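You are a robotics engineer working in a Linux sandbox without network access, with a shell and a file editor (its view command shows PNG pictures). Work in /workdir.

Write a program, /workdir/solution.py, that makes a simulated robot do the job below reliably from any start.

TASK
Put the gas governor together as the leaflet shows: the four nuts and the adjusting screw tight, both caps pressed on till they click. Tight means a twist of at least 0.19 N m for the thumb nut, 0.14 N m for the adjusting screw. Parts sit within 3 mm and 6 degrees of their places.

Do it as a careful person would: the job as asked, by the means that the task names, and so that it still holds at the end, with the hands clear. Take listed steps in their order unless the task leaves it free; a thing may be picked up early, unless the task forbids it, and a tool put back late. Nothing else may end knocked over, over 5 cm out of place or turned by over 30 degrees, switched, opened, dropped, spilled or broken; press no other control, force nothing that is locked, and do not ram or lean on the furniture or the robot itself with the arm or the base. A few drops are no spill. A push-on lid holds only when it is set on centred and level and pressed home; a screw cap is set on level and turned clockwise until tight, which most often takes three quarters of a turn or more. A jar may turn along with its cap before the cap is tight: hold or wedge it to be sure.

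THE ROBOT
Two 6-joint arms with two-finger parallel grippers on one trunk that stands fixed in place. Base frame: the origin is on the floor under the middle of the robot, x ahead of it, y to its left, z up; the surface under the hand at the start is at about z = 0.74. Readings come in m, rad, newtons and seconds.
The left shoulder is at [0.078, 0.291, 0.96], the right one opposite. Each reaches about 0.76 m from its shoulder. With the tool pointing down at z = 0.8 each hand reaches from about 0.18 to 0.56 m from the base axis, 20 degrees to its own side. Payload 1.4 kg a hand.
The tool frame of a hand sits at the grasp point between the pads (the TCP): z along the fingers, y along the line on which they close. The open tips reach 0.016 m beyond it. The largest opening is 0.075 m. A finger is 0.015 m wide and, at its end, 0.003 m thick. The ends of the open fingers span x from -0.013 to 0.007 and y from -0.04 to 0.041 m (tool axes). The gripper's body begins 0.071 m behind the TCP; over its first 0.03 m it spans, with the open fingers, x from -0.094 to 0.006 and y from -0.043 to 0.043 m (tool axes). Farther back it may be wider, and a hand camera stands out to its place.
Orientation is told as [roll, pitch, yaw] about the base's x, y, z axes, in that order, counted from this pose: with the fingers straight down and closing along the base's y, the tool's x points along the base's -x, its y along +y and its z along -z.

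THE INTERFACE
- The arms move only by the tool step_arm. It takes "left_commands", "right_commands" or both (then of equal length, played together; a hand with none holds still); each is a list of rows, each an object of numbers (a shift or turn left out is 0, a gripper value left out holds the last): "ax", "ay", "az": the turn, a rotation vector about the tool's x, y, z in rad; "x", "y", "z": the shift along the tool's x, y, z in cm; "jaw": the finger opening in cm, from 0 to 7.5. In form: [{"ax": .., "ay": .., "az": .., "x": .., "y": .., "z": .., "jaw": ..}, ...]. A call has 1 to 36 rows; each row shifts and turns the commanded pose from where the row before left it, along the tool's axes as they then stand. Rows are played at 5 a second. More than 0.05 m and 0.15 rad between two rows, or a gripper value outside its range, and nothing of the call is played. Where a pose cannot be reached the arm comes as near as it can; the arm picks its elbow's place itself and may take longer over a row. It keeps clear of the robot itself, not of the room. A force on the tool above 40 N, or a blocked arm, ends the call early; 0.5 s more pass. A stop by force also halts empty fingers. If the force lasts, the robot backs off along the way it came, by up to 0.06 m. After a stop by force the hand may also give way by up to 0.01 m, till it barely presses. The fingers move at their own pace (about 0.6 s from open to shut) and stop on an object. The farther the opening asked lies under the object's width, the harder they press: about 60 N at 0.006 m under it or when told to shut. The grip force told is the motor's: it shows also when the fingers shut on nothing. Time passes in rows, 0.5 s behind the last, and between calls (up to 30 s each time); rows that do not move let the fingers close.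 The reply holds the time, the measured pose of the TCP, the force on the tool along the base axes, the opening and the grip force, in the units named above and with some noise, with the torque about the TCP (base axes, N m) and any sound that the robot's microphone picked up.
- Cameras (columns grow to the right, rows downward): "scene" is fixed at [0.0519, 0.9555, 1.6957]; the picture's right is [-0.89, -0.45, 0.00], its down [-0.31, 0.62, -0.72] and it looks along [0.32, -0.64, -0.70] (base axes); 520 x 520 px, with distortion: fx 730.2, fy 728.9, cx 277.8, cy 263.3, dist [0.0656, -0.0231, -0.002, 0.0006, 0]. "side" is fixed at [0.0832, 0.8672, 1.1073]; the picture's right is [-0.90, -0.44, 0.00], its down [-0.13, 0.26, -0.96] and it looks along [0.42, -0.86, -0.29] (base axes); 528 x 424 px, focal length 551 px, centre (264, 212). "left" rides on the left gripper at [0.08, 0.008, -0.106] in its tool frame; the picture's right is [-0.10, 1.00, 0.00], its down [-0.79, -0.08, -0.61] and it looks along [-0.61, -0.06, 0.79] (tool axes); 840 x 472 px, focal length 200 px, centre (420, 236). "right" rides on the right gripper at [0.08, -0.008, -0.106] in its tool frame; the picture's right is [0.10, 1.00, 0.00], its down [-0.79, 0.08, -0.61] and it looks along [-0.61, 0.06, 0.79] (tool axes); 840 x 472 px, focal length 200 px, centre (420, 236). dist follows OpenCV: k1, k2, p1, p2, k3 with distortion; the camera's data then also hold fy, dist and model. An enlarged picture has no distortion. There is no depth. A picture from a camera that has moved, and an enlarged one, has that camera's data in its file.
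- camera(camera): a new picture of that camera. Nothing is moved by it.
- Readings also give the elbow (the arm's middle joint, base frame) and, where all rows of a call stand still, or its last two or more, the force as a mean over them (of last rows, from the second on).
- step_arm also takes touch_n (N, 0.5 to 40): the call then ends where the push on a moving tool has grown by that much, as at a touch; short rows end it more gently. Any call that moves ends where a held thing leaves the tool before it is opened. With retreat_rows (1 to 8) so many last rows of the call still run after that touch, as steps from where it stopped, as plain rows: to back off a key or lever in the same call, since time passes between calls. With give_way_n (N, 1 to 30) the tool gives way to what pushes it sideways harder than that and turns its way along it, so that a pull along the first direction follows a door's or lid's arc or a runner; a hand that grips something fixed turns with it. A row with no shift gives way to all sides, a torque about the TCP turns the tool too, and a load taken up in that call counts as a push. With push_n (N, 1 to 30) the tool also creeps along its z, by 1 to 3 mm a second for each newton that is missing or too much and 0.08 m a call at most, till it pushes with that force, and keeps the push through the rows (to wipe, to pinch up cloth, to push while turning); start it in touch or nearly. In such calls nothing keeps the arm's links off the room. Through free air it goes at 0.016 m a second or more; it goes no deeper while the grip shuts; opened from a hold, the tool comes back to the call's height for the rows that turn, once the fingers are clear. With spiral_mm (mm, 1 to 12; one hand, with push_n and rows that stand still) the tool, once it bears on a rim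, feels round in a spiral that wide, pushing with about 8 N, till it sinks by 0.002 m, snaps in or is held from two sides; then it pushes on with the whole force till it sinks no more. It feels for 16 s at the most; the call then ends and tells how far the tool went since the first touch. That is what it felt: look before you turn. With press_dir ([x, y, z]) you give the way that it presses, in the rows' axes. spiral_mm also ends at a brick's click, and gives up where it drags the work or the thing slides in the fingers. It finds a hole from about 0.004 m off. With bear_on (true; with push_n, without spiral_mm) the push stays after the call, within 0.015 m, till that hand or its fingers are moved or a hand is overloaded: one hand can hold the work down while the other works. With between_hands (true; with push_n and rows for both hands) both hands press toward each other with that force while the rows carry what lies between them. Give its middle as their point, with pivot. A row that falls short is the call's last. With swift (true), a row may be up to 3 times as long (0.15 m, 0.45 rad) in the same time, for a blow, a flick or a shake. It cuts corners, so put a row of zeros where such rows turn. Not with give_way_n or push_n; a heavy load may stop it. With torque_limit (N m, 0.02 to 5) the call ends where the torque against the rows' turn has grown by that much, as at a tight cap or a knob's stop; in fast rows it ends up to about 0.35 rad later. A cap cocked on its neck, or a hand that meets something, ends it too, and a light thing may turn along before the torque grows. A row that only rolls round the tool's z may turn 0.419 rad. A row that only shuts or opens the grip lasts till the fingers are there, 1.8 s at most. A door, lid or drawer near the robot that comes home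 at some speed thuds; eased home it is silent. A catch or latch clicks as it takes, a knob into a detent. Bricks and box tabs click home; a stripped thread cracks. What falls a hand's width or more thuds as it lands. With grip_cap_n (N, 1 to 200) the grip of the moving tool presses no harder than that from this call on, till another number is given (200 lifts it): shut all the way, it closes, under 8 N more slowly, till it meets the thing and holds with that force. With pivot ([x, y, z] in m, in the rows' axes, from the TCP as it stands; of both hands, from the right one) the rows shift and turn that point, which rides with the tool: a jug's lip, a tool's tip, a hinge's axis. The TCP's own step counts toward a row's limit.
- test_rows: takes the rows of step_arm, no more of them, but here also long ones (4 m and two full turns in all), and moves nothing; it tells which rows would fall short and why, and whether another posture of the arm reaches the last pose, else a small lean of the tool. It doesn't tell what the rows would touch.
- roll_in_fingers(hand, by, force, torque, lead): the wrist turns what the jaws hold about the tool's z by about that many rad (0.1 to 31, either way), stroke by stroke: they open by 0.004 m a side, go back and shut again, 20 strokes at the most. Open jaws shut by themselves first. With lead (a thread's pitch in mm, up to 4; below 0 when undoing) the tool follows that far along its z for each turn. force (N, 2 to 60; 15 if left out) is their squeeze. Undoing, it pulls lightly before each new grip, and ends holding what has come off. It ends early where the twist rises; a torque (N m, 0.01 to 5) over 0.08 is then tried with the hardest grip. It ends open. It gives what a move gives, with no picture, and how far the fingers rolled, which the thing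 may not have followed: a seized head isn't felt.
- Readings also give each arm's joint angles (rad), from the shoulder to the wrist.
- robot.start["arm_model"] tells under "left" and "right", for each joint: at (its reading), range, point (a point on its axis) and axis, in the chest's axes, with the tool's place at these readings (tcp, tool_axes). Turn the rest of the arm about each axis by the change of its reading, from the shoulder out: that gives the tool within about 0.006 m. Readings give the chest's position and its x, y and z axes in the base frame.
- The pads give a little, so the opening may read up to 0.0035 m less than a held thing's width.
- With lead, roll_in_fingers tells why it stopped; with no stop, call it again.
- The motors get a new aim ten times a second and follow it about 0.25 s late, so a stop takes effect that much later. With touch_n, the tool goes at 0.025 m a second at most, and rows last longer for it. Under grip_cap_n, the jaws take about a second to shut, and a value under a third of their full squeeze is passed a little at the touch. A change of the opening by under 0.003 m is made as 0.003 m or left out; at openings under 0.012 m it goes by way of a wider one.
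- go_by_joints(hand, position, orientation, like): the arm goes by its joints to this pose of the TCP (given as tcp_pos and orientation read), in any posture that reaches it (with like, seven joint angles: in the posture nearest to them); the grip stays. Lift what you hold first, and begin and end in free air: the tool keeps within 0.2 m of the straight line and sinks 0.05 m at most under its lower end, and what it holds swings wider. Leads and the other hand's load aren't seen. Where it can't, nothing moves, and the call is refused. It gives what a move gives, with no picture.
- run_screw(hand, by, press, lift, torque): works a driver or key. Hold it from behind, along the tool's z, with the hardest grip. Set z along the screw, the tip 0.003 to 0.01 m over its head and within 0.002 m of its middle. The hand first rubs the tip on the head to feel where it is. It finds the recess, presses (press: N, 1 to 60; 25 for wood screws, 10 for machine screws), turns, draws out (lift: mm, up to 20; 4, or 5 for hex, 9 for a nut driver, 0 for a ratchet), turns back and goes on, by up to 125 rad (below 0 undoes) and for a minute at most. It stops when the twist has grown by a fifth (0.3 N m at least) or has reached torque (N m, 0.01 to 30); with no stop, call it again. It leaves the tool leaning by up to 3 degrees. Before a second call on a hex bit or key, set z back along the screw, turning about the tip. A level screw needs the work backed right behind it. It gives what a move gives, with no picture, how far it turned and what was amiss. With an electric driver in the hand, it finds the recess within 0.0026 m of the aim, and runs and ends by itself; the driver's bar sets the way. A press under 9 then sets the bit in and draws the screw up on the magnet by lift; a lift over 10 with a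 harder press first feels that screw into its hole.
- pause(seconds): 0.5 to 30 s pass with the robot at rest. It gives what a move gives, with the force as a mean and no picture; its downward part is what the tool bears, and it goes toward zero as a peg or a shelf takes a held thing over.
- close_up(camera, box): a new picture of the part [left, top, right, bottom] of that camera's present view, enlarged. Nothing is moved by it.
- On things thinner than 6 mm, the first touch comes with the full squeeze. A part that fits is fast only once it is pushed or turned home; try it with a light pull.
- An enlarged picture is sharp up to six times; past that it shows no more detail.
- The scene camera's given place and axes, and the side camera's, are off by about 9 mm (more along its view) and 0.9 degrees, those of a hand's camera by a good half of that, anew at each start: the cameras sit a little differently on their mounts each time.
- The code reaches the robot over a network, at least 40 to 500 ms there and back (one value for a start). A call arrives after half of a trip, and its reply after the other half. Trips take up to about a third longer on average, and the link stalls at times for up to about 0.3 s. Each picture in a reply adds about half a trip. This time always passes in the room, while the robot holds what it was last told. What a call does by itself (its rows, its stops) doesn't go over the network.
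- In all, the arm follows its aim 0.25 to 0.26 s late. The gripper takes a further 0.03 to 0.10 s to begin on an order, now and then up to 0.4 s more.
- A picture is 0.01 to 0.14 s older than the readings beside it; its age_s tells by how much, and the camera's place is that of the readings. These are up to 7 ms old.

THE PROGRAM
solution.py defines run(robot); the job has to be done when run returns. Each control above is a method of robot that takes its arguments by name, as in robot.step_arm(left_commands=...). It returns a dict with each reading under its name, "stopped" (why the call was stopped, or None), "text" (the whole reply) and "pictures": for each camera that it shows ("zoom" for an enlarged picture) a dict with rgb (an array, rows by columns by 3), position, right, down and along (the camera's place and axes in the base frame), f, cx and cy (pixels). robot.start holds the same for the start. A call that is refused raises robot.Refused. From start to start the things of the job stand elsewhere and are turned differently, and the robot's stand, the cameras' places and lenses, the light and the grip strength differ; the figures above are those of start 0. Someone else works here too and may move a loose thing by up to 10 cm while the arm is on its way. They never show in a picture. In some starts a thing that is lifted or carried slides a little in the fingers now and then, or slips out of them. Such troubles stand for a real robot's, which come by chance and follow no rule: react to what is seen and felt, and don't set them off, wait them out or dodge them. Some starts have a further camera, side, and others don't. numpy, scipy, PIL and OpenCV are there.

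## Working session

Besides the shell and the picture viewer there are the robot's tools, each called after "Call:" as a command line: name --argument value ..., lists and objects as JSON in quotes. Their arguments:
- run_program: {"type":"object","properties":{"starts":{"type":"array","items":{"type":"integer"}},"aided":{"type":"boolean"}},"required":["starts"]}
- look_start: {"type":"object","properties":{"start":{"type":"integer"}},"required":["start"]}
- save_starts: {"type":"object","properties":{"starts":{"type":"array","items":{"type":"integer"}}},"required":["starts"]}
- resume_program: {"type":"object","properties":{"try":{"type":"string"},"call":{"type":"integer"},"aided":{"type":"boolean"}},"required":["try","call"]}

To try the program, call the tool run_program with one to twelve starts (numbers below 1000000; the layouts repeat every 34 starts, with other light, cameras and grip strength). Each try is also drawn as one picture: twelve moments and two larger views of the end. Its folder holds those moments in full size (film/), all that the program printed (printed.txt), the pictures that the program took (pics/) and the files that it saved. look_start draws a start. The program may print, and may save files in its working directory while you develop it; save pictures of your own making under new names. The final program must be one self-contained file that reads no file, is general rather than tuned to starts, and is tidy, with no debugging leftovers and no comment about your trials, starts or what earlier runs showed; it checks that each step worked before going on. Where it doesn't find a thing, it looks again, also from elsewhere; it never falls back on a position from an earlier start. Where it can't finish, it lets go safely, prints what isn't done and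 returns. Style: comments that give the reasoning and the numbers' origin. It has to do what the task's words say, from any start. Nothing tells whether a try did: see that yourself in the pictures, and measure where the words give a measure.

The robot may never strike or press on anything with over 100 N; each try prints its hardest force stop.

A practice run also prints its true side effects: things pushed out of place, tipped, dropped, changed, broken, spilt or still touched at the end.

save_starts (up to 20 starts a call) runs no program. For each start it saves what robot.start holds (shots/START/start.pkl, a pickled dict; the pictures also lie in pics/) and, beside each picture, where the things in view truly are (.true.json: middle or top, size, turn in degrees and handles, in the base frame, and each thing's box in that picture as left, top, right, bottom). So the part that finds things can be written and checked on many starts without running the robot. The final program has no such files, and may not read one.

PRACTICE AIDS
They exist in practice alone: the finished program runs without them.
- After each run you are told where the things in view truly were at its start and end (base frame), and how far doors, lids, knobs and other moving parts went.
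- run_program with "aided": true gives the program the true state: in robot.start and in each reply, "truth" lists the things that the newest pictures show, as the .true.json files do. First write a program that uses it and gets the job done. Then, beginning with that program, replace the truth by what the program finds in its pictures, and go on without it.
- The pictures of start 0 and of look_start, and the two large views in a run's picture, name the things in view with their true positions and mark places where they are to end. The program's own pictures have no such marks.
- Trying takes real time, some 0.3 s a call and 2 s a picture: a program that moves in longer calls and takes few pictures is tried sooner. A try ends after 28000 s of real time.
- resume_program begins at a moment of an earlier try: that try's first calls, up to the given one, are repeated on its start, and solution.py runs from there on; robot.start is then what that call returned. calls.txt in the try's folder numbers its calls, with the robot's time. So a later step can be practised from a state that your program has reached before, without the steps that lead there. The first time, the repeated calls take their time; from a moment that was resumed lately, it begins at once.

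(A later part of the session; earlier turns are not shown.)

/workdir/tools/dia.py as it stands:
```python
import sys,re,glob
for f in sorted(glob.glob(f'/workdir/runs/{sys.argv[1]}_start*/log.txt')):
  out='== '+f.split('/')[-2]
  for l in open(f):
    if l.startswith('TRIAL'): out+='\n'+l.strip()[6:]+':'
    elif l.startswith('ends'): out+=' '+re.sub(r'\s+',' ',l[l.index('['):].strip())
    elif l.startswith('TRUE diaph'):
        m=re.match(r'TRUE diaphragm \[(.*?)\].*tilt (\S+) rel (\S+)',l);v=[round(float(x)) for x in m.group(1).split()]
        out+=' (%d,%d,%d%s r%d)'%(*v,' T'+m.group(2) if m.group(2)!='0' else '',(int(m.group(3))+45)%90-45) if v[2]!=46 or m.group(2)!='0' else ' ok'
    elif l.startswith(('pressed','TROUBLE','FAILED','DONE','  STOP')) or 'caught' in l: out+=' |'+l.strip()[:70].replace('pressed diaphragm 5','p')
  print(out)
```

```bash
cd /workdir; python3 tools/dia.py 039
```

```text
== 039_start1
ring .5: [-0.84 0.75 14.44] [0 0] [ 0.76 -1.16 -1.51] [0.80 0.00] |TROUBLE the valve spindle is not where it was 317.9 [-0.28 -0.29 -1.74] [0 0]
diaphragm (0, 0): (4,1,70 r0) (4,1,70 r0) ok ok ok ok ok ok |p -0.6 ok
diaphragm (2, 0): (4,3,70 r0) (4,3,70 r0) (-2,4,70 r1) (4,2,70 r2) (-2,1,64 T4 r1) (-4,1,46 T15 r0) (-4,1,46 T15 r0) (-4,1,46 T15 r0) |p 13.7 |#75 caught diaphragm 0.66/332 [-0.95 -2.94 58.86 14.87] |TROUBLE the diaphragm does not sit right 720.9
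diaphragm (-2, 0): (3,-3,70 r0) (3,-2,70 r0) ok ok ok ok ok ok |p 1.1 ok
diaphragm (3, 0): (7,7,46 T18 r2) (7,8,46 T18 r2) (5,8,45 T18 r2) (5,9,46 T18 r2) (2,11,46 T18 r4) (2,11,46 T18 r4) (2,11,46 T18 r4) (2,11,46 T18 r4) |p 16.0 |#100 caught diaphragm 0.35/343 [ 2.88  9.57 59.40 15.81] |TROUBLE the diaphragm does not sit right 1025.9 |TROUBLE not found: diaphragm 1195.6 |FAILED Trouble('not found: diaphragm')
== 039_start13
ring .5: [-0.64 -0.38 -2.09] [0 0] [ 0.66 -0.37 -1.38] [0 0]
diaphragm (0, 0): (6,2,70 r0) (6,2,70 r0) ok ok ok ok ok ok |p 0.3 ok
diaphragm (2, 0): (-1,3,70 r0) (-1,3,70 r0) ok ok ok ok ok ok |p -0.3 ok
diaphragm (-2, 0): (3,4,70 r0) (3,4,70 r0) (3,-3,70 r-2) (2,3,70 r-2) (0,-2,46 T11 r0) (0,-2,46 T11 r0) (0,-2,46 T11 r0) (0,-2,46 T11 r0) |p -0.1 ok
diaphragm (3, 0): (0,3,46 T15 r0) (0,3,46 T15 r0) (0,3,46 T15 r0) (0,3,46 T15 r0) (0,3,46 T15 r0) (0,3,46 T15 r0) (0,3,46 T15 r0) (0,3,46 T15 r0) |p 12.7 |#99 caught diaphragm 0.61/319 [ 1.87  1.27 59.09 13.88] |TROUBLE the diaphragm does not sit right 1034.3
diaphragm (-2.5, -1): |STOP t1063 stopped in row 2 (left hand): the held thing left the tool; |TROUBLE the diaphragm is not in the fingers 1064.1 |TROUBLE not found: diaphragm 1235.4 |FAILED Trouble('not found: diaphragm')
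== 039_start3
ring .5: [ 0.61 -0.65 -2.06] [0 0] [ 0.70 -0.70 -0.41] [0 0]
diaphragm (0, 0): (3,5,70 r0) (3,5,70 r0) (2,-5,70 r0) (4,5,70 r1) (3,-6,70 r2) (2,2,68 T2 r1) ok ok |p -0.5 ok
diaphragm (2, 0): ok ok ok ok ok ok ok ok |p -0.6 ok
diaphragm (-2, 0): (9,5,46 T18 r0) (9,5,46 T18 r0) (9,4,46 T18 r0) (9,4,46 T18 r0) (9,4,46 T18 r0) (9,4,46 T18 r0) (9,4,46 T18 r0) (9,4,46 T18 r0) |p 14.8 |#91 caught diaphragm 0.78/308 [ 7.17  2.28 61.22 18.31] |TROUBLE the diaphragm does not sit right 837.8
diaphragm (3, 0): (4,4,70 r0) (5,4,70 r0) (-4,4,70 r-1) (4,3,70 r0) (-4,2,70 r0) (5,3,70 r-1) (-3,4,70 r0) (6,5,70 r0) |p 22.5 |#103 caught diaphragm 0.65/305 [ 8.78  0.07 70.16  0.42] |TROUBLE the diaphragm does not sit right 997.5
diaphragm (-2.5, -1): (1,3,70 r-1) (1,3,70 r-1) ok ok ok ok ok ok |p -0.1 ok
diaphragm (1, 2): (3,3,70 r2) (4,2,70 r2) ok ok ok ok ok ok |p 0.6 ok |DONE
== 039_start4
ring .5: [ 0.12 0.13 14.47] [0 0] [-0.48 0.03 13.96] [0.80 0.00] [ 0.62 0.23 14.46] [0.25 0.76] [-0.39 0.42 14.46] [-0.65 0.47] [ 0.22 0.13 13.56] [-0.65 -0.47] [-0.28 -0.87 13.86] [ 0.25 -0.76] [-0.21 -0.11 -2.64] [0 0] [ 0.30 0.44 -1.44] [0 0]
diaphragm (0, 0): (0,4,70 r0) (1,4,70 r0) ok ok ok ok ok ok |p 0.6 ok
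diaphragm (2, 0): (-3,-2,70 r0) (-3,-2,70 r0) (3,-2,70 r2) (-2,-1,52 T12 r1) (-1,-1,46 T10 r0) (-1,-1,46 T10 r0) (-1,-1,46 T10 r0) (-1,-1,46 T10 r0) |p -0.7 ok
diaphragm (-2, 0): (-3,2,70 r0) (-3,2,70 r0) ok ok ok ok ok ok |p -0.4 ok
diaphragm (3, 0): (-4,-3,70 r0) (-4,-3,70 r0) (4,-3,70 r1) (-4,-2,70 r2) ok ok ok ok |p -0.2 ok
diaphragm (-2.5, -1): (-3,3,70 r-1) (-3,3,70 r-1) (2,1,68 T1 r0) ok ok ok ok ok |p -0.2 ok
diaphragm (1, 2): (1,4,70 r2) (1,4,70 r2) ok ok ok ok ok ok |p -0.2 ok |DONE
```

```bash
cd /workdir && ls && wc -l src/* dev/*.py && cat src/10_geometry* src/20_shapes*
```

```text
dev
pics
runs
shots
solution.py
src
start0
tools
view
    98 src/10_geometry.py
   224 src/20_shapes.py
   191 src/30_fitting.py
   249 src/40_arm.py
   139 src/50_bench.py
   315 src/60_handling.py
   170 src/70_survey.py
   444 src/80_assembly.py
     1 dev/_state.py
    84 dev/base.py
     7 dev/build.py
    68 dev/dbg.py
    33 dev/e1.py
    11 dev/e10.py
    41 dev/e11.py
    14 dev/e12.py
    24 dev/e13.py
    33 dev/e14.py
    24 dev/e2.py
    28 dev/e3.py
    18 dev/e4.py
    14 dev/e5.py
    72 dev/e6.py
    51 dev/e7.py
    14 dev/e8.py
    13 dev/e9.py
   131 dev/edge0.py
    16 dev/m1.py
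    20 dev/m2.py
    26 dev/m3.py
    69 dev/m4.py
    48 dev/m5.py
     6 dev/main.py
    10 dev/maps.py
    26 dev/plan_view.py
    18 dev/q1.py
    20 dev/q2.py
    15 dev/q3.py
    14 dev/q4.py
    13 dev/q5.py
    18 dev/q6.py
    12 dev/q7.py
    31 dev/q8.py
    31 dev/q9.py
     8 dev/resume.py
  1803 dev/sol.py
    19 dev/t1.py
    52 dev/t2.py
    18 dev/t3.py
    17 dev/t4.py
     9 dev/t5.py
    48 dev/t6.py
    43 dev/t6b.py
  4921 total
import math
from contextlib import contextmanager

import cv2
import numpy as np
from scipy import ndimage
from scipy.optimize import least_squares

# Lengths are in mm and angles in rad throughout; the robot's m and cm are converted in Arm.
TABLE = 740.0  # height of the bench, from the task
UP = np.array([0.0, 0.0, 1.0])


class Trouble(Exception):
    """A step did not work out."""


# ---------------------------------------------------------------- rigid motions

def rotation(vector):
    return cv2.Rodrigues(np.asarray(vector, float))[0]


def rotvec(matrix):
    """Rotation vector of a matrix; OpenCV's own rounds small turns off to zero."""
    axis = 0.5 * np.array([matrix[2, 1] - matrix[1, 2], matrix[0, 2] - matrix[2, 0], matrix[1, 0] - matrix[0, 1]])
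    sine, cosine = np.linalg.norm(axis), 0.5 * (np.trace(matrix) - 1)
    if cosine < -0.9:
        return cv2.Rodrigues(np.ascontiguousarray(matrix))[0].ravel()
    return axis * (math.atan2(sine, cosine) / sine if sine > 1e-9 else 1.0)


def about_z(angle):
    return rotation([0, 0, angle])


def unit(v):
    v = np.asarray(v, float)
    return v / (np.linalg.norm(v, axis=-1, keepdims=True) + 1e-12)


def turn_onto(a, b):
    """The shortest turn that takes the direction a to b."""
    axis = np.cross(a, b)
    return rotation(unit(axis) * math.atan2(np.linalg.norm(axis), np.dot(a, b)))


def wrap(angle, period=2 * math.pi):
    return (angle + period / 2) % period - period / 2


def orthonormal(matrix):
    u, _, v = np.linalg.svd(np.array(matrix, float))
    return u @ v


class Pose:
    """A frame: axes R (columns) and origin t. `a @ b` chains frames or maps points."""

    def __init__(self, t=(0, 0, 0), R=None):
        self.t = np.array(t, float)
        self.R = np.eye(3) if R is None else np.array(R, float)

    def __matmul__(self, other):
        if isinstance(other, Pose):
            return Pose(self.R @ other.t + self.t, self.R @ other.R)
        return np.asarray(other, float) @ self.R.T + self.t

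    def inv(self):
        return Pose(-self.R.T @ self.t, self.R.T)

    def moved(self, shift):
        return Pose(self.t + shift, self.R)

    def raised(self, height):
        return self.moved(UP * height)

    @property
    def yaw(self):
        return math.atan2(self.R[1, 0] - self.R[0, 1], self.R[0, 0] + self.R[1, 1])

    @property
    def lean(self):
        return math.acos(min(1.0, self.R[2, 2]))


def standing(xy, yaw=0.0, z=TABLE):
    return Pose([xy[0], xy[1], z], about_z(yaw))


def pointing_down(heading, tilt=0.0):
    """Tool axes with the camera looking along `heading`, the fingers leaning that way by `tilt`."""
    return about_z(heading) @ rotation([0, -tilt, 0]) @ np.diag([-1.0, 1.0, -1.0])


def heading_of(tool):
    return math.atan2(-tool.R[0, 1], tool.R[1, 1])


# ---------------------------------------------------------------- shapes
# All sizes were measured in enlarged pictures of the parts. A part's frame has its origin in the
# middle of its foot and z up its axis, the way it stands on the bench and sits in the governor.

SKIN = 0.2  # solids are shrunk by this much, so that an edge is not hidden by its own faces


class Shape:
    """Edges that show in pictures, and the solid that hides what lies behind it."""

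    def __init__(self, radius, height, symmetry=0.0):
        self.radius, self.height, self.symmetry = radius, height, symmetry  # symmetry 0: round
        self.edges, self.walls, self.solids = [], [], []
        self.posts = []  # upright cylinders (x, y, radius, top) that together wrap it

    @property
    def size(self):
        """Radius of the ball round its middle that holds it."""
        return math.hypot(self.radius, self.height / 2)

    @property
    def yaw_doubt(self):
        return 0.1 if self.symmetry else 1e-4

    def yaws(self, turn, step=0.05):
        """The turns worth trying, up to `turn` either way."""
        return np.arange(-turn, turn + step / 2, step) if self.symmetry else [0.0]

    def line(self, a, b, spacing=3.0):
        a, b = np.array(a, float), np.array(b, float)
        n = max(2, round(np.linalg.norm(b - a) / spacing))
        along = 0.06 + 0.88 * (np.arange(n) + 0.5) / n
        self.edges.append(np.c_[a + along[:, None] * (b - a), np.tile(unit(b - a), (n, 1))])
        return self

    def polygon(self, corners, z, spacing=3.0):
        for a, b in zip(corners, np.roll(corners, -1, 0)):
            self.line([*a, z], [*b, z], spacing)
        return self

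    def ring(self, r, z, at=(0, 0)):
        n = int(np.clip(4 * r, 12, 56))
        a = (np.arange(n) + 0.5) * 2 * np.pi / n
        c, s = np.cos(a), np.sin(a)
        self.edges.append(np.c_[at[0] + r * c, at[1] + r * s, np.full(n, z), -s, c, 0 * a])
        return self

    def turned(self, profile, bore=0.0, at=(0, 0), no_edge=()):
        """A round solid from its (radius, height) corners, bottom to top, with a bore through it."""
        radii, heights = np.array(profile, float).T
        for i, (r, z) in enumerate(profile):
            self.posts.append((*at, r, z))
            if i not in no_edge:
                self.ring(r, z, at)
            if i and r == radii[i - 1] and z - heights[i - 1] > 3:
                self.walls.append((*at, r, heights[i - 1], z))
        if bore and 'bore' not in no_edge:
            self.ring(bore, heights[-1], at)
        steps = heights + 1e-4 * np.arange(len(heights))

        def solid(x, y, z):
            r = np.hypot(x - at[0], y - at[1])
            return (r < np.interp(z + SKIN, steps, radii, 0, 0) - SKIN) & (r > (bore + SKIN if bore else -1))
        self.solids.append(solid)
        return self

    def plate(self, half, thickness, hole=0.0, hollow=lambda r, z: False):
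        """A square with 6 mm cut off its corners, and holes for the studs."""
        cut = half - 6
        corners = [(half, cut), (cut, half), (-cut, half), (-half, cut),
                   (-half, -cut), (-cut, -half), (cut, -half), (half, -cut)]
        self.polygon(corners, thickness)
        self.posts += [(x * k, y * k, half - 39 * k + 1, thickness) for x, y in STUDS for k in (0.5, 1)]
        self.posts.append((0, 0, half, thickness))
        if thickness > 3:
            self.polygon(corners, 0, 8.0)
        if thickness > 20:
            for corner in corners:
                self.line([*corner, 0], [*corner, thickness], 6.0)
        for stud in STUDS if hole else []:
            self.ring(hole, thickness, stud)
        self.solids.append(lambda x, y, z: (np.maximum(abs(x), abs(y)) < half - SKIN)
                           & (abs(x) + abs(y) < half + cut - SKIN) & (z > 0) & (z < thickness - SKIN)
                           & np.logical_not(hollow(np.hypot(x, y), z)))
        return self

    def plus(self, other, offset):
        """This shape with another one fixed to it."""
        dx, dy, dz = offset
        both = Shape(self.radius, max(self.height, dz + other.height), self.symmetry)
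        both.edges = self.edges + [e + [dx, dy, dz, 0, 0, 0] for e in other.edges]
        both.walls = self.walls + [(x + dx, y + dy, r, a + dz, b + dz) for x, y, r, a, b in other.walls]
        both.posts = self.posts + [(x + dx, y + dy, r, top + dz) for x, y, r, top in other.posts]
        both.solids = self.solids + [lambda x, y, z: other.contains(np.stack([x - dx, y - dy, z - dz], -1))]
        return both

    def squashed(self, along, factor):
        """This shape, made narrower in one direction."""
        narrow = np.eye(3) + (factor - 1) * np.outer(along, along)
        thin = Shape(self.radius, self.height, self.symmetry)
        thin.edges = [np.c_[e[:, :3] @ narrow, unit(e[:, 3:] @ narrow)] for e in self.edges]
        thin.solids = [lambda x, y, z: self.contains(np.stack([x, y, z], -1) @ np.linalg.inv(narrow))]
        return thin

    def contains(self, points):
        near = ((np.hypot(points[..., 0], points[..., 1]) < self.radius + 1)
                & (points[..., 2] > -1) & (points[..., 2] < self.height + 1))
        inside = np.zeros(near.shape, bool)
        x, y, z = points[near].T
        inside[near] = np.any([solid(x, y, z) for solid in self.solids], 0)
        return inside

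    def blocks(self):
        """Points whose convex hull wraps it."""
        return [np.vstack(self.edges)[:, :3]]

    def outline(self, eye):
        """Points and directions of all edges, with the cylinders' flanks as seen from `eye`."""
        flanks = Shape(0, 0)
        for x, y, r, z0, z1 in self.walls:
            dx, dy = eye[0] - x, eye[1] - y
            half = math.acos(min(1.0, r / (math.hypot(dx, dy) + 1e-9)))
            for a in math.atan2(dy, dx) + np.array([half, -half]):
                foot = x + r * math.cos(a), y + r * math.sin(a)
                flanks.line([*foot, z0], [*foot, z1], 2.2)
        rows = np.vstack(self.edges + flanks.edges)
        return rows[:, :3], rows[:, 3:]


STUDS = [(39.0, 39.0), (-39.0, 39.0), (-39.0, -39.0), (39.0, -39.0)]
STUD_TOP = 70.0
NIPPLE = (64.0, 0.0)  # the test point, on the port along the body's +x
NIPPLE_TOP = 54.0


def body_shape():
    body = Shape(78, STUD_TOP, 2 * math.pi)
    body.plate(50, 46, hollow=lambda r, z: ((r < 33) & (z > 38 - SKIN)) | ((r < 19 + SKIN) & (z > 12)))
    recess = [(33 * math.cos(a), 33 * math.sin(a)) for a in np.arange(16) * math.pi / 8]
    body.polygon(recess, 46, 4.0).polygon(recess, 38, 4.0).ring(18.9, 38)
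    for stud in STUDS:
        body.turned([(3, 46), (3, 68), (1.7, STUD_TOP)], at=stud, no_edge=(0, 1))
    hexagon = [(21 * math.cos(a), 20 + 21 * math.sin(a)) for a in np.arange(6) * math.pi / 3]
    for side in (1, -1):
        body.posts.append((56 * side, 0, 27, 38))
        for a, b in zip(hexagon, np.roll(hexagon, 1, 0)):
            body.line([50 * side, *a], [73.9 * side, *a], 4.0).line([73.9 * side, *a], [73.9 * side, *b], 4.0)
    body.solids.append(lambda x, y, z: (abs(x) > 49) & (abs(x) < 73.9 - SKIN) & (abs(z - 20) < 18.2 - SKIN)
                       & (0.866 * abs(y) + 0.5 * abs(z - 20) < 18.2 - SKIN))
    return body.turned([(6.5, 38), (6.5, 42), (3.9, 42), (3.9, 52.5), (2.9, NIPPLE_TOP)], at=NIPPLE,
                       no_edge=(0, 1, 2, 3))


SHAPES = {
    'body': body_shape(),
    'filter ring': Shape(18.4, 33).turned([(18.4, 1.4), (18.4, 31.5), (18.05, 33)], bore=15.35,
                                          no_edge=(1, 'bore')).ring(14.05, 32.1),
    'valve spindle': Shape(13.5, 44).turned([(13.45, 1.9), (13.45, 5.8), (6.2, 5.8), (6.2, 33.8), (3.95, 33.8),
                                             (3.95, 41.4), (2.5, 44)]),
    'diaphragm': Shape(66, 19.5, math.pi / 2).plate(49.5, 2, hole=3.6).turned(
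        [(13.4, 2), (13.4, 14), (7.9, 14), (7.9, 17.8), (6.45, 19.5)]),
    'spring': Shape(12, 38).turned([(11.55, 1.7), (11.55, 36.3)], bore=8.5),
    'spring button': Shape(13, 15).turned([(8, 0), (8, 5), (13, 5), (13, 13), (11.5, 15)], no_edge=(0, 1)),
    'cover': Shape(67, 71, math.pi / 2).plate(50, 6, hole=3.3, hollow=lambda r, z: r < 15).turned(
        [(34.8, 6), (17.85, 20.7), (17.85, 70.5)], bore=14.3),
    'thumb nut': Shape(12.6, 13).turned([(8, 0), (8, 4.3), (12.6, 4.3), (12.6, 11.5), (12.1, 12.25), (11.75, 13)],
                                        bore=4.1, no_edge=(0, 1, 3)).ring(3.28, 12),
    'adjusting screw': Shape(14.4, 25).turned([(14.4, 1.4), (14.4, 10.9), (12.6, 10.9), (12.6, 23), (12.15, 23.9),
                                               (11, 25)], no_edge=(2, 3)),
    'dust cap': Shape(21.6, 27).turned([(21.55, 0), (21.55, 25.4), (20, 27)]),
    'test point cap': Shape(7.5, 18).turned([(7.5, 0.3), (7.5, 16), (6, 18)]),
}


class Gripper:
    """The hand in the tool frame: two triangular plates, straight on the camera's side, and their slide."""

    TIP = 16.0
    THICKNESS = [0, 27, 61, 70], [2.7, 7.6, 20.6, 23]  # of a finger, by the height over its tip
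    BACK = [0, 21, 46, 58, 66], [6.5, 22.4, 46.4, 64, 94]  # how far it reaches along -x there
    size, height = 86.0, -100.0  # a ball of this radius, half that far up, holds all that the camera sees of it

    def __init__(self, opening):
        self.half = opening / 2

    def outline(self):
        drawn = Shape(45, 0)
        for side in (1, -1):
            outer = [(6, 2.64, 15), (5.74, 7.61, -11.5), (7.1, 20.6, -45)]
            inner = [(5, 0.19, 16), (-6.45, 0.17, 16), (-22.4, 0.18, -5), (-46.4, 2.15, -30)]
            apex = [(5.5, 1.0, 15.6), (5.5, 2.0, 15.6)]
            for chain, spacing in ((outer, 2.0), (inner, 2.5), (apex, 0.25)):
                points = [(x, side * (self.half + y), z) for x, y, z in chain]
                    drawn.line(a, b, spacing)
        return drawn

    def contains(self, points, margin=0.6):
        x, out, up = points[..., 0], abs(points[..., 1]) - self.half, self.TIP - points[..., 2]
        finger = ((up > -margin) & (out > 0.4 - margin) & (out < np.interp(up, *self.THICKNESS) + margin)
                  & (x < 6.3 + margin) & (x > -np.interp(up, *self.BACK) - margin))
        return finger | (up > 69 - margin) & (out < max(23, 45 - self.half) + margin) & (x < 8 + margin)

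    def hull(self):
        """Points on the fingers, the slide, the wrist and the camera with its rod."""
        points = []
        for up in (0, 5, 10, 16, 23, 31, 40, 49, 58, 66):
            back, thickness = np.interp(up, *self.BACK), np.interp(up, *self.THICKNESS)
            points += [(x, side * (self.half + out), self.TIP - up) for side in (1, -1) for out in (0, thickness)
                       for x in np.linspace(-back, 6, int(back / 12) + 3)]
        points += [(x, y, -68) for x in np.linspace(-94, 8, 8) for y in np.linspace(-48, 48, 7)]
        points += [(-44 + 50 * math.cos(a), 50 * math.sin(a), z) for a in np.arange(8) * math.pi / 4
                   for z in (-110, -170)]
        points += [(x, y, -112 + z) for x, z in ((20, 10), (45, 10), (65, 0), (76, 16), (87, 23), (98, 12), (109, 0))
                   for y in (-26, -9, 9, 26)]
        return np.array(points, float)

    def blocks(self):
        """The convex pieces that hide the view from the hand's camera: each finger, and all behind them."""
        points = self.hull()
        fingers = points[points[:, 2] > -60]
        slide = [(x, y, z) for x, z in ((8, -52), (-100, -48), (-100, -150), (8, -130)) for y in (-62, 62)]
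        return fingers[fingers[:, 1] > 0], fingers[fingers[:, 1] < 0], np.array(slide, float)
```

```bash
cd /workdir && cat src/80_assembly*
```

```text
# ---------------------------------------------------------------- putting it together

class Step:
    """A part and its place in the governor. Heights are those of its foot, in the body's frame: `entry`
    where it could first touch, `rest` where it is let go, `seat` where it ends."""

    def __init__(self, name, entry, rest, seat, at=(0, 0), turns=0, tips=None, twist=0.0):
        self.name, self.shape, self.width = name, SHAPES[name], HOLDS[name][0]
        self.entry, self.rest, self.seat, self.at = entry, rest, seat, at
        self.thread, self.twist = 2 * math.pi * turns, twist  # the turn till it seats, and the twist to end with
        self.tips = tips or rest + HOLDS[name][1]  # how low the fingertips get
        self.headings = 32 if name == RUBBER else 10 if turns else 2  # the hand's choice, 3 degrees apart
        self.placed = False
        self.turned = 0.0

    @property
    def height(self):
        """Where the placed part should be by now."""
        return np.interp(self.turned, [0, self.thread], [self.rest, self.seat]) if self.thread else self.seat


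def leaflet():
    """The steps in the leaflet's order; the nuts go crosswise, so that the diaphragm is clamped evenly.
    The twists are the task's plus 0.11 N m, twice the friction in the wrist's reading."""
    return [Step('filter ring', 38, 23, 12),  # the fingers do not fit into the bore; it drops the last bit
            Step('valve spindle', 45, 12, 12), Step('diaphragm', 70, 70, 46), Step('spring', 65.5, 60, 60),
            Step('spring button', 98, 93, 93), Step('cover', 108, 48, 48),
            *[Step('thumb nut', 70, 60, 54, STUDS[k], turns=6, tips=59.5, twist=0.30) for k in (0, 2, 1, 3)],
            Step('adjusting screw', 118.5, 113, 108, turns=3, tips=125.5, twist=0.25),
            Step('test point cap', 54, 46, 43, NIPPLE), Step('dust cap', 133, 114, 111)]


# The tightest fits leave 0.6 mm of play, and the pictures may be off by as much or twice that. These are
# the sideways aims of three rounds, each after a fresh look.
PECKS = [[(0, 0)] + [radius * about_z(start + k * 2 * math.pi / n)[:2, 0] for k in range(n)]
         for radius, start, n in ((0.8, 0, 5), (1.5, 0, 8), (1.1, 0.5, 7))]


class Assembler(Surveyor):
    def __init__(self, robot):
        super().__init__(robot)
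        self.steps = leaflet()  # those still to do
        self.built = self.bench.body.shape  # the governor as the finished steps left it

    # where to work

    def hand_at(self, step, heading, tips, site=None):
        return Pose((site or self.bench.body.pose) @ [*step.at, tips + Gripper.TIP], pointing_down(heading))

    def hover(self, arm, step, heading):
        return arm.drawn_in(self.hand_at(step, heading, step.rest + step.shape.height + 14))

    def swing(self, arm, step, site=None):
        """The longest run of headings, clockwise, at which this hand has room for a step."""
        site = site or self.bench.body.pose
        # Off the middle, the hand's back has to miss the cover's tube.
        things = [Thing('cover', site.raised(48))] if any(step.at) else []
        longest = run = []
        for heading in arm.bearing(site.t) + np.radians(np.arange(126, -127, -3)):
            pose = self.hand_at(step, heading, step.tips, site)
            run = run + [heading] if self.room(arm, pose, step.width + 8, step.entry - step.rest + 10, things) > 3.5 else []
            longest = max(longest, run, key=len)
        return longest

    def workers(self, step):
        """The arms that can do a step, each with its swing. A cramped one is left out if the other is not."""
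        swings = {arm: self.swing(arm, step) for arm in self.arms}
        most = max(map(len, swings.values()))
        if most <= step.headings / 2:
            raise Trouble(f'no hand has room to fit the {step.name}')
        least = max(min(step.headings, most - 1), 0.4 * most if any(step.at) else 0)
        return {arm: swing for arm, swing in swings.items() if len(swing) > least}

    def suits(self, site, spare):
        """Whether all steps can be done there, with `spare` more headings than they should have."""
        return all(any(len(self.swing(arm, step, site)) > step.headings + spare for arm in self.arms)
                   for step in reversed(self.steps))

    def sites(self):
        """Likely poses for the governor, each with the things that stand in the way. Those that take
        the fewest things moved or passed from arm to arm come first."""
        body, bench = self.bench.body, self.bench
        parts = bench.others(body)
        places = np.array([part.pose.t[:2] for part in parts]).reshape(-1, 2)
        radii = np.array([part.shape.radius for part in parts])
        found = []
        for spot in np.mgrid[300:460:12, -500:501:12].reshape(2, -1).T.astype(float):
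            near = [arm for arm in self.arms if arm.distance(spot) < 435]
            if bench.on_mat[Plan.cells(spot)] < 85 or bench.unblocked[Plan.cells(spot)] < 165:
                continue
            far = np.all([np.linalg.norm(places - arm.base, axis=1) > 470 for arm in near], 0)
            # An arm cannot turn a nut that points straight at it. So a side faces the arm that works
            # alone, or the middle between the two; the nipple faces neither.
            facings = [arm.bearing(spot) for arm in near if 300 < arm.distance(spot) < 395] + [0.0] * (len(near) > 1)
            for yaw in [facing + k * math.pi / 2 for facing in facings for k in (0, 1, -1)]:
                posts = Thing('body', standing(spot, yaw)).posts
                if (standing(spot, yaw) @ np.insert(STUDS, 2, 0, 1))[:, 0].min() < BEAM + 95:
                    continue
                gaps = (np.linalg.norm(places[:, None] - posts[:, :2], axis=2) - posts[:, 2]).min(1) - radii
                cost = ((far | (gaps < 24)).sum() + np.clip(45 - gaps, 0, 21).sum() / 60
                        + np.linalg.norm(spot - body.pose.t[:2]) / 300)
                found.append((cost, standing(spot, yaw), [part for part, gap in zip(parts, gaps) if gap < 24]))
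        return [site[1:] for site in sorted(found, key=lambda site: site[0])]

    def arrange(self):
        """Takes one step toward a better site: moves a part out of its way, or else the body onto it.
        Returns whether there was any such step."""
        body = self.bench.body
        grasps = self.grasps(body, self.arms, TILTS, self.bench.others(body), 0.0)[:40]
        fast = set()  # parts for which no other place was found
        for site, in_the_way in self.sites():
            things = self.bench.others(body, *in_the_way)
            grasp = next((grasp for grasp in grasps if fast.isdisjoint(in_the_way)
                          and self.room(grasp.arm, grasp.pose(site), grasp.width + 8, grasp.rise, things) > 7), None)
            if grasp and self.suits(site, 4):
                say('site', site.t, round(math.degrees(site.yaw)), grasp.arm.name, round(math.degrees(grasp.tilt)), round(grasp.width), [t.name for t in in_the_way])  #DBG
                if not in_the_way:
                    self.pick(grasp)
                    self.set_down(grasp.arm, site)
                    return True
                with self.keeping_free(Thing('body', site)):
                    if self.shift(in_the_way[0], [min(self.arms, key=lambda arm: arm.distance(site.t))], False):
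                        return True
                fast.add(in_the_way[0])
        return self.shift(body, self.arms, True) or self.free(body)

    # setting parts in

    def note(self, step, placed):
        step.placed = placed
        self.bench.body.shape = self.built.plus(step.shape, (*step.at, step.height)) if placed else self.built

    def set_in(self, arm, step, heading):
        """Lowers the held part to where it rests in the governor, and lets go."""
        body, grasp = self.bench.body, arm.grasp

        def tool(height):
            yaw = heading - heading_of(grasp.grip.inv())
            if step.shape.symmetry:
                yaw += wrap(body.pose.yaw - yaw, step.shape.symmetry)
            return grasp.pose(Pose(body.pose @ [*step.at, height], about_z(yaw)))

        # A square part hides the governor, which is then measured from 110 mm to the side.
        aside = np.zeros(3)
        if step.shape.symmetry:
            aside = max((110 * side * tool(0).R[:, 1] for side in (1, -1)),
                        key=lambda shift: min(arm.margin(tool(step.entry + 8).moved(shift)), 0.1) + shift[0] / 5000)
        for misses in PECKS:
            self.travel(arm, self.above(arm, tool(step.entry + 8).moved(aside)))
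            self.inspect(arm)
            self.observe(arm, body)
            self.travel(arm, tool(step.entry + 10))
            self.inspect(arm)
            if step.name == RUBBER:
                return self.slide_on(arm, step, tool)
            for _ in range(3):
                arm.settle(tool(step.entry + 7), 0.7)
                if step.shape.symmetry or self.observe(arm, body, 6) < 0.7:
                    break
            if self.peck(arm, step, tool(step.rest), misses):
                self.note(step, True)
                return self.release(arm, 3)
            self.move(arm, tool(step.entry + 10), stride=4)
        raise Trouble(f'the {step.name} does not go in')

    def sink(self, arm, pose):
        """Goes straight down toward a pose in calls of 2 mm, each of which makes up for the joints' sideways
        lag so far. Three that get nowhere mean a touch of about 5 N. Returns how high above it the tool ends."""
        heights = [arm.pose.t[2] - pose.t[2]]
        while heights[-1] > 0.7 and (len(heights) < 5 or heights[-4] - heights[-1] > 1.5):
            arm.line(pose.raised(heights[-1] - 2), touch_n=5)
            heights.append(arm.pose.t[2] - pose.t[2])
            say('  sink', arm.pose.t - pose.t, arm.reading('wrist_force'), (arm.link.reply['stopped'] or '')[:0] + '!' * bool(arm.link.reply['stopped']))  #DBG
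        return heights[-1]

    def peck(self, arm, step, goal, misses):
        """Tries to sink the held part to its rest, aiming off by each of `misses` in turn and lifting it
        in between. Heights are known to 3 mm; a part that is caught stays higher by the depth of its fit."""
        for miss in misses:
            aim = goal.moved([*miss, 0])
            arm.settle(aim.raised(arm.pose.t[2] - goal.t[2] + (4 if any(miss) else 0)))
            high = self.sink(arm, aim.raised(-2)) - 2
            say('ends', step.name, arm.pose.t - goal.t, np.array(miss))  #DBG
            self.feel(arm)
            if high < min(0.6 * (step.entry - step.rest), 6):
                return True
        return False

    def slide_on(self, arm, step, tool):
        """Even the lightest grip narrows the diaphragm too much for the studs. So it is laid on their tips,
        4 mm off, and slid to and fro by its hub until its four holes take them together and it drops."""
        ahead = unit(tool(0).R[:, 0] * [1, 1, 0])
        start = tool(step.rest).moved(-4 * ahead)
        arm.settle(start.raised(6))
        self.sink(arm, start.raised(-1))
        self.feel(arm)
        arm.grasp = None
        self.note(step, True)
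        # Let go all at once, it would still be narrow enough to tip. The pads then centre it again.
        arm.play([arm.opening + 3.2] + [arm.read] * 4 + [step.width + 10])
        check(self, step)  #DBG
        arm.settle(start.raised(3))
        arm.play([step.width + 0.5, arm.read, step.width + 10])
        check(self, step)  #DBG
        # A quarter turn brings the flat pads before and behind the hub, which they leave 1.5 mm of play.
        cage = self.hand_at(step, heading_of(start) - math.pi / 2, step.rest + 8)
        arm.settle(cage.moved(-4 * ahead), 0.6)
        arm.jaws(step.width + 3)
        for way, aside in enumerate((0, 2.5, 4.5, 0, -2.5, -4.5)):
            arm.settle(cage.moved(6.5 * (-1) ** way * ahead + aside * np.cross(UP, ahead)), 1.2, stride=1.2)
            check(self, step)  #DBG
        self.move(arm, arm.pose.raised(20), stride=8)

    def press(self, arm, step, heading, force):
        """Pushes on the middle of a part's top with the shut fingertips. Returns how high over its seat
        that leaves it. The arm gives by up to 1 mm for each newton, so it is sent that much deeper."""
        top, deeper = step.shape.height, 2 + force
        arm.jaws(0, grip_cap_n=10)
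        arm.settle(self.hand_at(step, heading, step.rest + top + 6), 0.7)
        high = self.lower(arm, self.hand_at(step, heading, step.seat + top - deeper), force) - deeper
        say('pressed', step.name, force, round(high, 1))  #DBG
        self.move(arm, self.hover(arm, step, heading), stride=12)
        arm.jaws(step.width + 8)
        return high

    # checking

    def sight(self, arm, step):
        """The best fit of a placed part, at any height from its seat to where it enters."""
        body, shape = self.bench.body, step.shape
        self.observe(arm, body, 10)
        view = arm.look(body.pose @ [*step.at, step.seat + shape.height / 2], shape.size + 12)
        others = [(self.built, body.pose)]
        fits = [refine(view, shape, body.pose @ Pose([*step.at, height]), [0.8, 0.8, 3, 0.05, 0.05, 0.02], others,
                       reach=1.2) for height in np.arange(step.seat, step.entry + 2, 2.0)]
        fit = max(fits, key=lambda fit: fit.support * (fit.shown > 20))
        log('sight', step.name, fit, np.r_[(body.pose.inv() @ fit.pose).t, step.height, math.degrees(fit.pose.lean)], view, [(shape, fit.pose, others)])  #DBG
        return fit

    def find_caught(self, arm, step):
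        """The pose of a square part that stayed high: level on the studs' tips, or with one side down."""
        body, shape = self.bench.body, step.shape
        view = arm.look(body.pose @ [0, 0, STUD_TOP], shape.size + 15)
        poses = [Pose([0, 0, STUD_TOP])] + [
            Pose([0, 0, (step.seat + STUD_TOP) / 2], rotation(about_z(k * math.pi / 4) @ [0.2, 0, 0])) for k in range(8)]
        fit = max((locate(view, shape, body.pose @ pose, 12, [3, 3, 3, 0.05, 0.05, 0.1], yaws=shape.yaws(0.15), level=True)
                   for pose in poses), key=lambda fit: fit.support)
        log('caught', step.name, fit, np.r_[(body.pose.inv() @ fit.pose).t, math.degrees(fit.pose.lean)], view, [(shape, fit.pose)])  #DBG
        return fit.pose if fit.support > 0.35 else None

    def misplaced(self, arm, step, swing):
        """Looks at a placed part, from up to three sides. Returns its pose if no picture shows it where
        it should be and one shows it higher; if it shows in none, what the fingers felt stands."""
        check(self, step)  #DBG
        wrong = None
        for heading in (None, swing[len(swing) // 4], swing[3 * len(swing) // 4]):
            if heading is not None:
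                self.move(arm, self.hover(arm, step, heading))
            fit = self.sight(arm, step)
            if fit.support > 0.35:
                pose = self.bench.body.pose.inv() @ fit.pose
                if pose.t[2] < step.height + 3.5 and pose.lean < 0.1:
                    return None
                wrong = fit.pose
        return wrong

    def take_back(self, step, pose):
        """Makes a badly placed part a loose thing again, so that the step starts over. With no pose, it is
        looked for."""
        self.note(step, False)
        self.bench.things.append(Thing(step.name, pose))
        raise Trouble(f'the {step.name} does not sit right')

    # threads

    def turn(self, arm, rows, **options):
        reply = arm.play(rows, **options)
        if reply['stopped']:
            raise Trouble('the hand was stopped while it turned')
        return reply[f'{arm.name}_moment'][2]

    def reach_for(self, arm, step, heading):
        """Brings the open fingers round a nut or the screw, wherever the turning has left the governor."""
        self.note(step, True)
        self.observe(arm, self.bench.body, 6)
        if arm.settle(self.hand_at(step, heading, step.tips), 0.7, stride=6)['stopped']:
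            raise Trouble(f'the fingers were stopped on their way to the {step.name}')

    def run_down(self, arm, step, swing):
        """Spins a nut or the screw down, as many turns as its thread is long. The grip is so light that
        the pads slip before the governor does."""
        arm.jaws(step.width + 8, grip_cap_n=18)
        while step.turned < step.thread:
            self.reach_for(arm, step, swing[0])
            rows, goal = [], min(step.thread, step.turned + 12)
            while step.turned < goal:
                angle = min(swing[0] - swing[-1], step.thread - step.turned + 0.1)
                path = [arm.as_read(self.hand_at(step, heading, step.tips))
                        for heading in np.linspace(swing[0], swing[0] - angle, math.ceil(angle / 0.4) + 1)]
                # The arm lags by a row, so each way ends with a row that stands still.
                stroke = [step.width - 2.5, *path[1:], path[-1], step.width + 8, *path[-2::-1], path[0]]
                if len(rows + stroke) > 36:
                    self.turn(arm, rows, swift=True)
                    rows = []
                rows += stroke
                step.turned += angle - 0.035  # less the wrist's play
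            self.turn(arm, rows, swift=True)

    def tighten(self, arm, step, swing):
        """Turns on in steps of 0.1 rad with the hardest grip until the wrist feels the twist, for a turn at
        most. The hand aims 8 mm low, which presses the governor onto the mat so that it does not turn along."""
        headings = np.arange(swing[0], max(swing[-1], swing[0] - 1.6) - 0.01, -0.1)
        for _ in range(math.ceil(7 / (headings[0] - headings[-1]))):
            self.reach_for(arm, step, swing[0])
            arm.jaws(0, grip_cap_n=200)
            if abs(arm.opening - step.width) > 4:
                raise Trouble(f'the {step.name} is not between the fingers')
            path = [arm.as_read(self.hand_at(step, heading, step.tips - 8)) for heading in headings]
            self.turn(arm, [path[0]] * 4)
            twists = [0.0]
            for before, after in zip(path, path[1:]):
                twists.append(self.turn(arm, [after] * 4, origin=before))
                # The reading has 0.05 N m of noise, so the one before has to bear it out, unless it is far over.
                tight = twists[-1] > step.twist + (0 if twists[-2] > step.twist - 0.1 else 0.1)
                if tight:
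                    break
            say('twists', np.array(twists))  #DBG
            arm.play([after.raised(8)] * 3, opening=step.width + 8, origin=after)
            if tight:
                return True
        return False

    def screw_down(self, arm, step, swing):
        self.move(arm, self.hover(arm, step, swing[0]))
        try:
            self.run_down(arm, step, swing)
            check(self, step)  #DBG
            tight = self.tighten(arm, step, swing)
        finally:
            arm.jaws(step.width + 8)
        self.move(arm, self.hover(arm, step, heading_of(arm.pose)), stride=8)
        if not tight:
            step.turned = step.thread / 2
            raise Trouble(f'the {step.name} does not get tight')
        if self.misplaced(arm, step, swing):
            raise Trouble(f'the {step.name} jams before it is down')

    # the job

    def parts_for(self, step):
        return [thing for thing in self.bench.others() if thing.name == step.name]

    def ready(self, step):
        return bool(self.bench.body.pose and (step.placed or self.parts_for(step)))

    def do(self, step):
        swings = self.workers(step)
        if step.placed:
            arm = max(swings, key=lambda arm: len(swings[arm]))
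        else:
            part = min(self.parts_for(step), key=lambda part: min(arm.distance(part.pose.t) for arm in swings))
            arm = self.fetch(part, list(swings))
        swing = swings[arm]
        heading = swing[len(swing) // 2]
        if step.placed:
            self.travel(arm, self.above(arm, self.hover(arm, step, heading)), step.width + 8)
            self.observe(arm, self.bench.body)
            self.move(arm, self.hover(arm, step, heading))
        else:
            self.link.heard = ''
            self.set_in(arm, step, heading + (math.pi / 4 if step.name == RUBBER else 0))
        if step.name == RUBBER:
            # Caught on the studs, its hub stays 11 mm high or more; without it, the spindle is 9.5 mm lower.
            high = self.press(arm, step, heading, 5)
            if not -4.5 < high < 5.5:
                self.take_back(step, self.find_caught(arm, step) if high > 0 else None)
        if step.name.endswith('cap'):
            for force in (10, 16, 24):
                self.press(arm, step, heading, force)
                if 'snap' in self.link.heard:
                    break
            else:
                self.take_back(step, self.sight(arm, step).pose)
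        wrong = not step.turned and self.misplaced(arm, step, swing)
        if wrong:
            self.take_back(step, wrong)
        if step.thread:
            self.screw_down(arm, step, swing)
        self.note(step, True)
        self.built = self.bench.body.shape

    def assemble(self):
        """Works through the steps. After trouble it takes stock and tries again, five times for each step."""
        self.calibrate()
        troubles = 0
        while self.steps:
            step = self.steps[0]
            try:
                for swerve in (0, 0.2, -0.2) if troubles or not self.ready(step) else ():
                    if self.bench.missing():
                        self.survey(swerve)
                        check_survey(self)  #DBG
                self.empty_hands()
                if not self.ready(step):
                    troubles = math.inf
                    raise Trouble('not found: ' + ', '.join(thing.name for thing in self.bench.missing()))
                dump(self)  #DBG
                # Only the bare body can be lifted.
                for _ in range(10 if self.bench.body.shape is SHAPES['body'] else 0):
                    if self.suits(self.bench.body.pose, 2) or not self.arrange():
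                        break
                    dump(self)  #DBG
                say('STEP', step.name, self.link.reply['time_s'])  #DBG
                self.do(step)
                self.steps, troubles = self.steps[1:], 0
            except Trouble as trouble:
                say('TROUBLE', trouble, self.link.reply['time_s'])  #DBG
                troubles += 1
                if troubles > 5:
                    raise

    def leave(self):
        """Stands whatever is still in the fingers on the bench, and takes both hands clear."""
        for _ in range(3):
            try:
                self.empty_hands()
                for arm in sorted(self.arms, key=lambda arm: arm is not self.active):
                    self.park(arm)
                return
            except Trouble as trouble:
                print(f'While clearing the hands: {trouble}.')


def run(robot):
    assembler = Assembler(robot)
    try:
        assembler.assemble()
    except Trouble as trouble:
        print(f'Stopped: {trouble}.')
    assembler.leave()
    left = ', '.join(step.name for step in assembler.steps)
    print(f'Not done: {left}.' if left else 'The governor is put together.')
```

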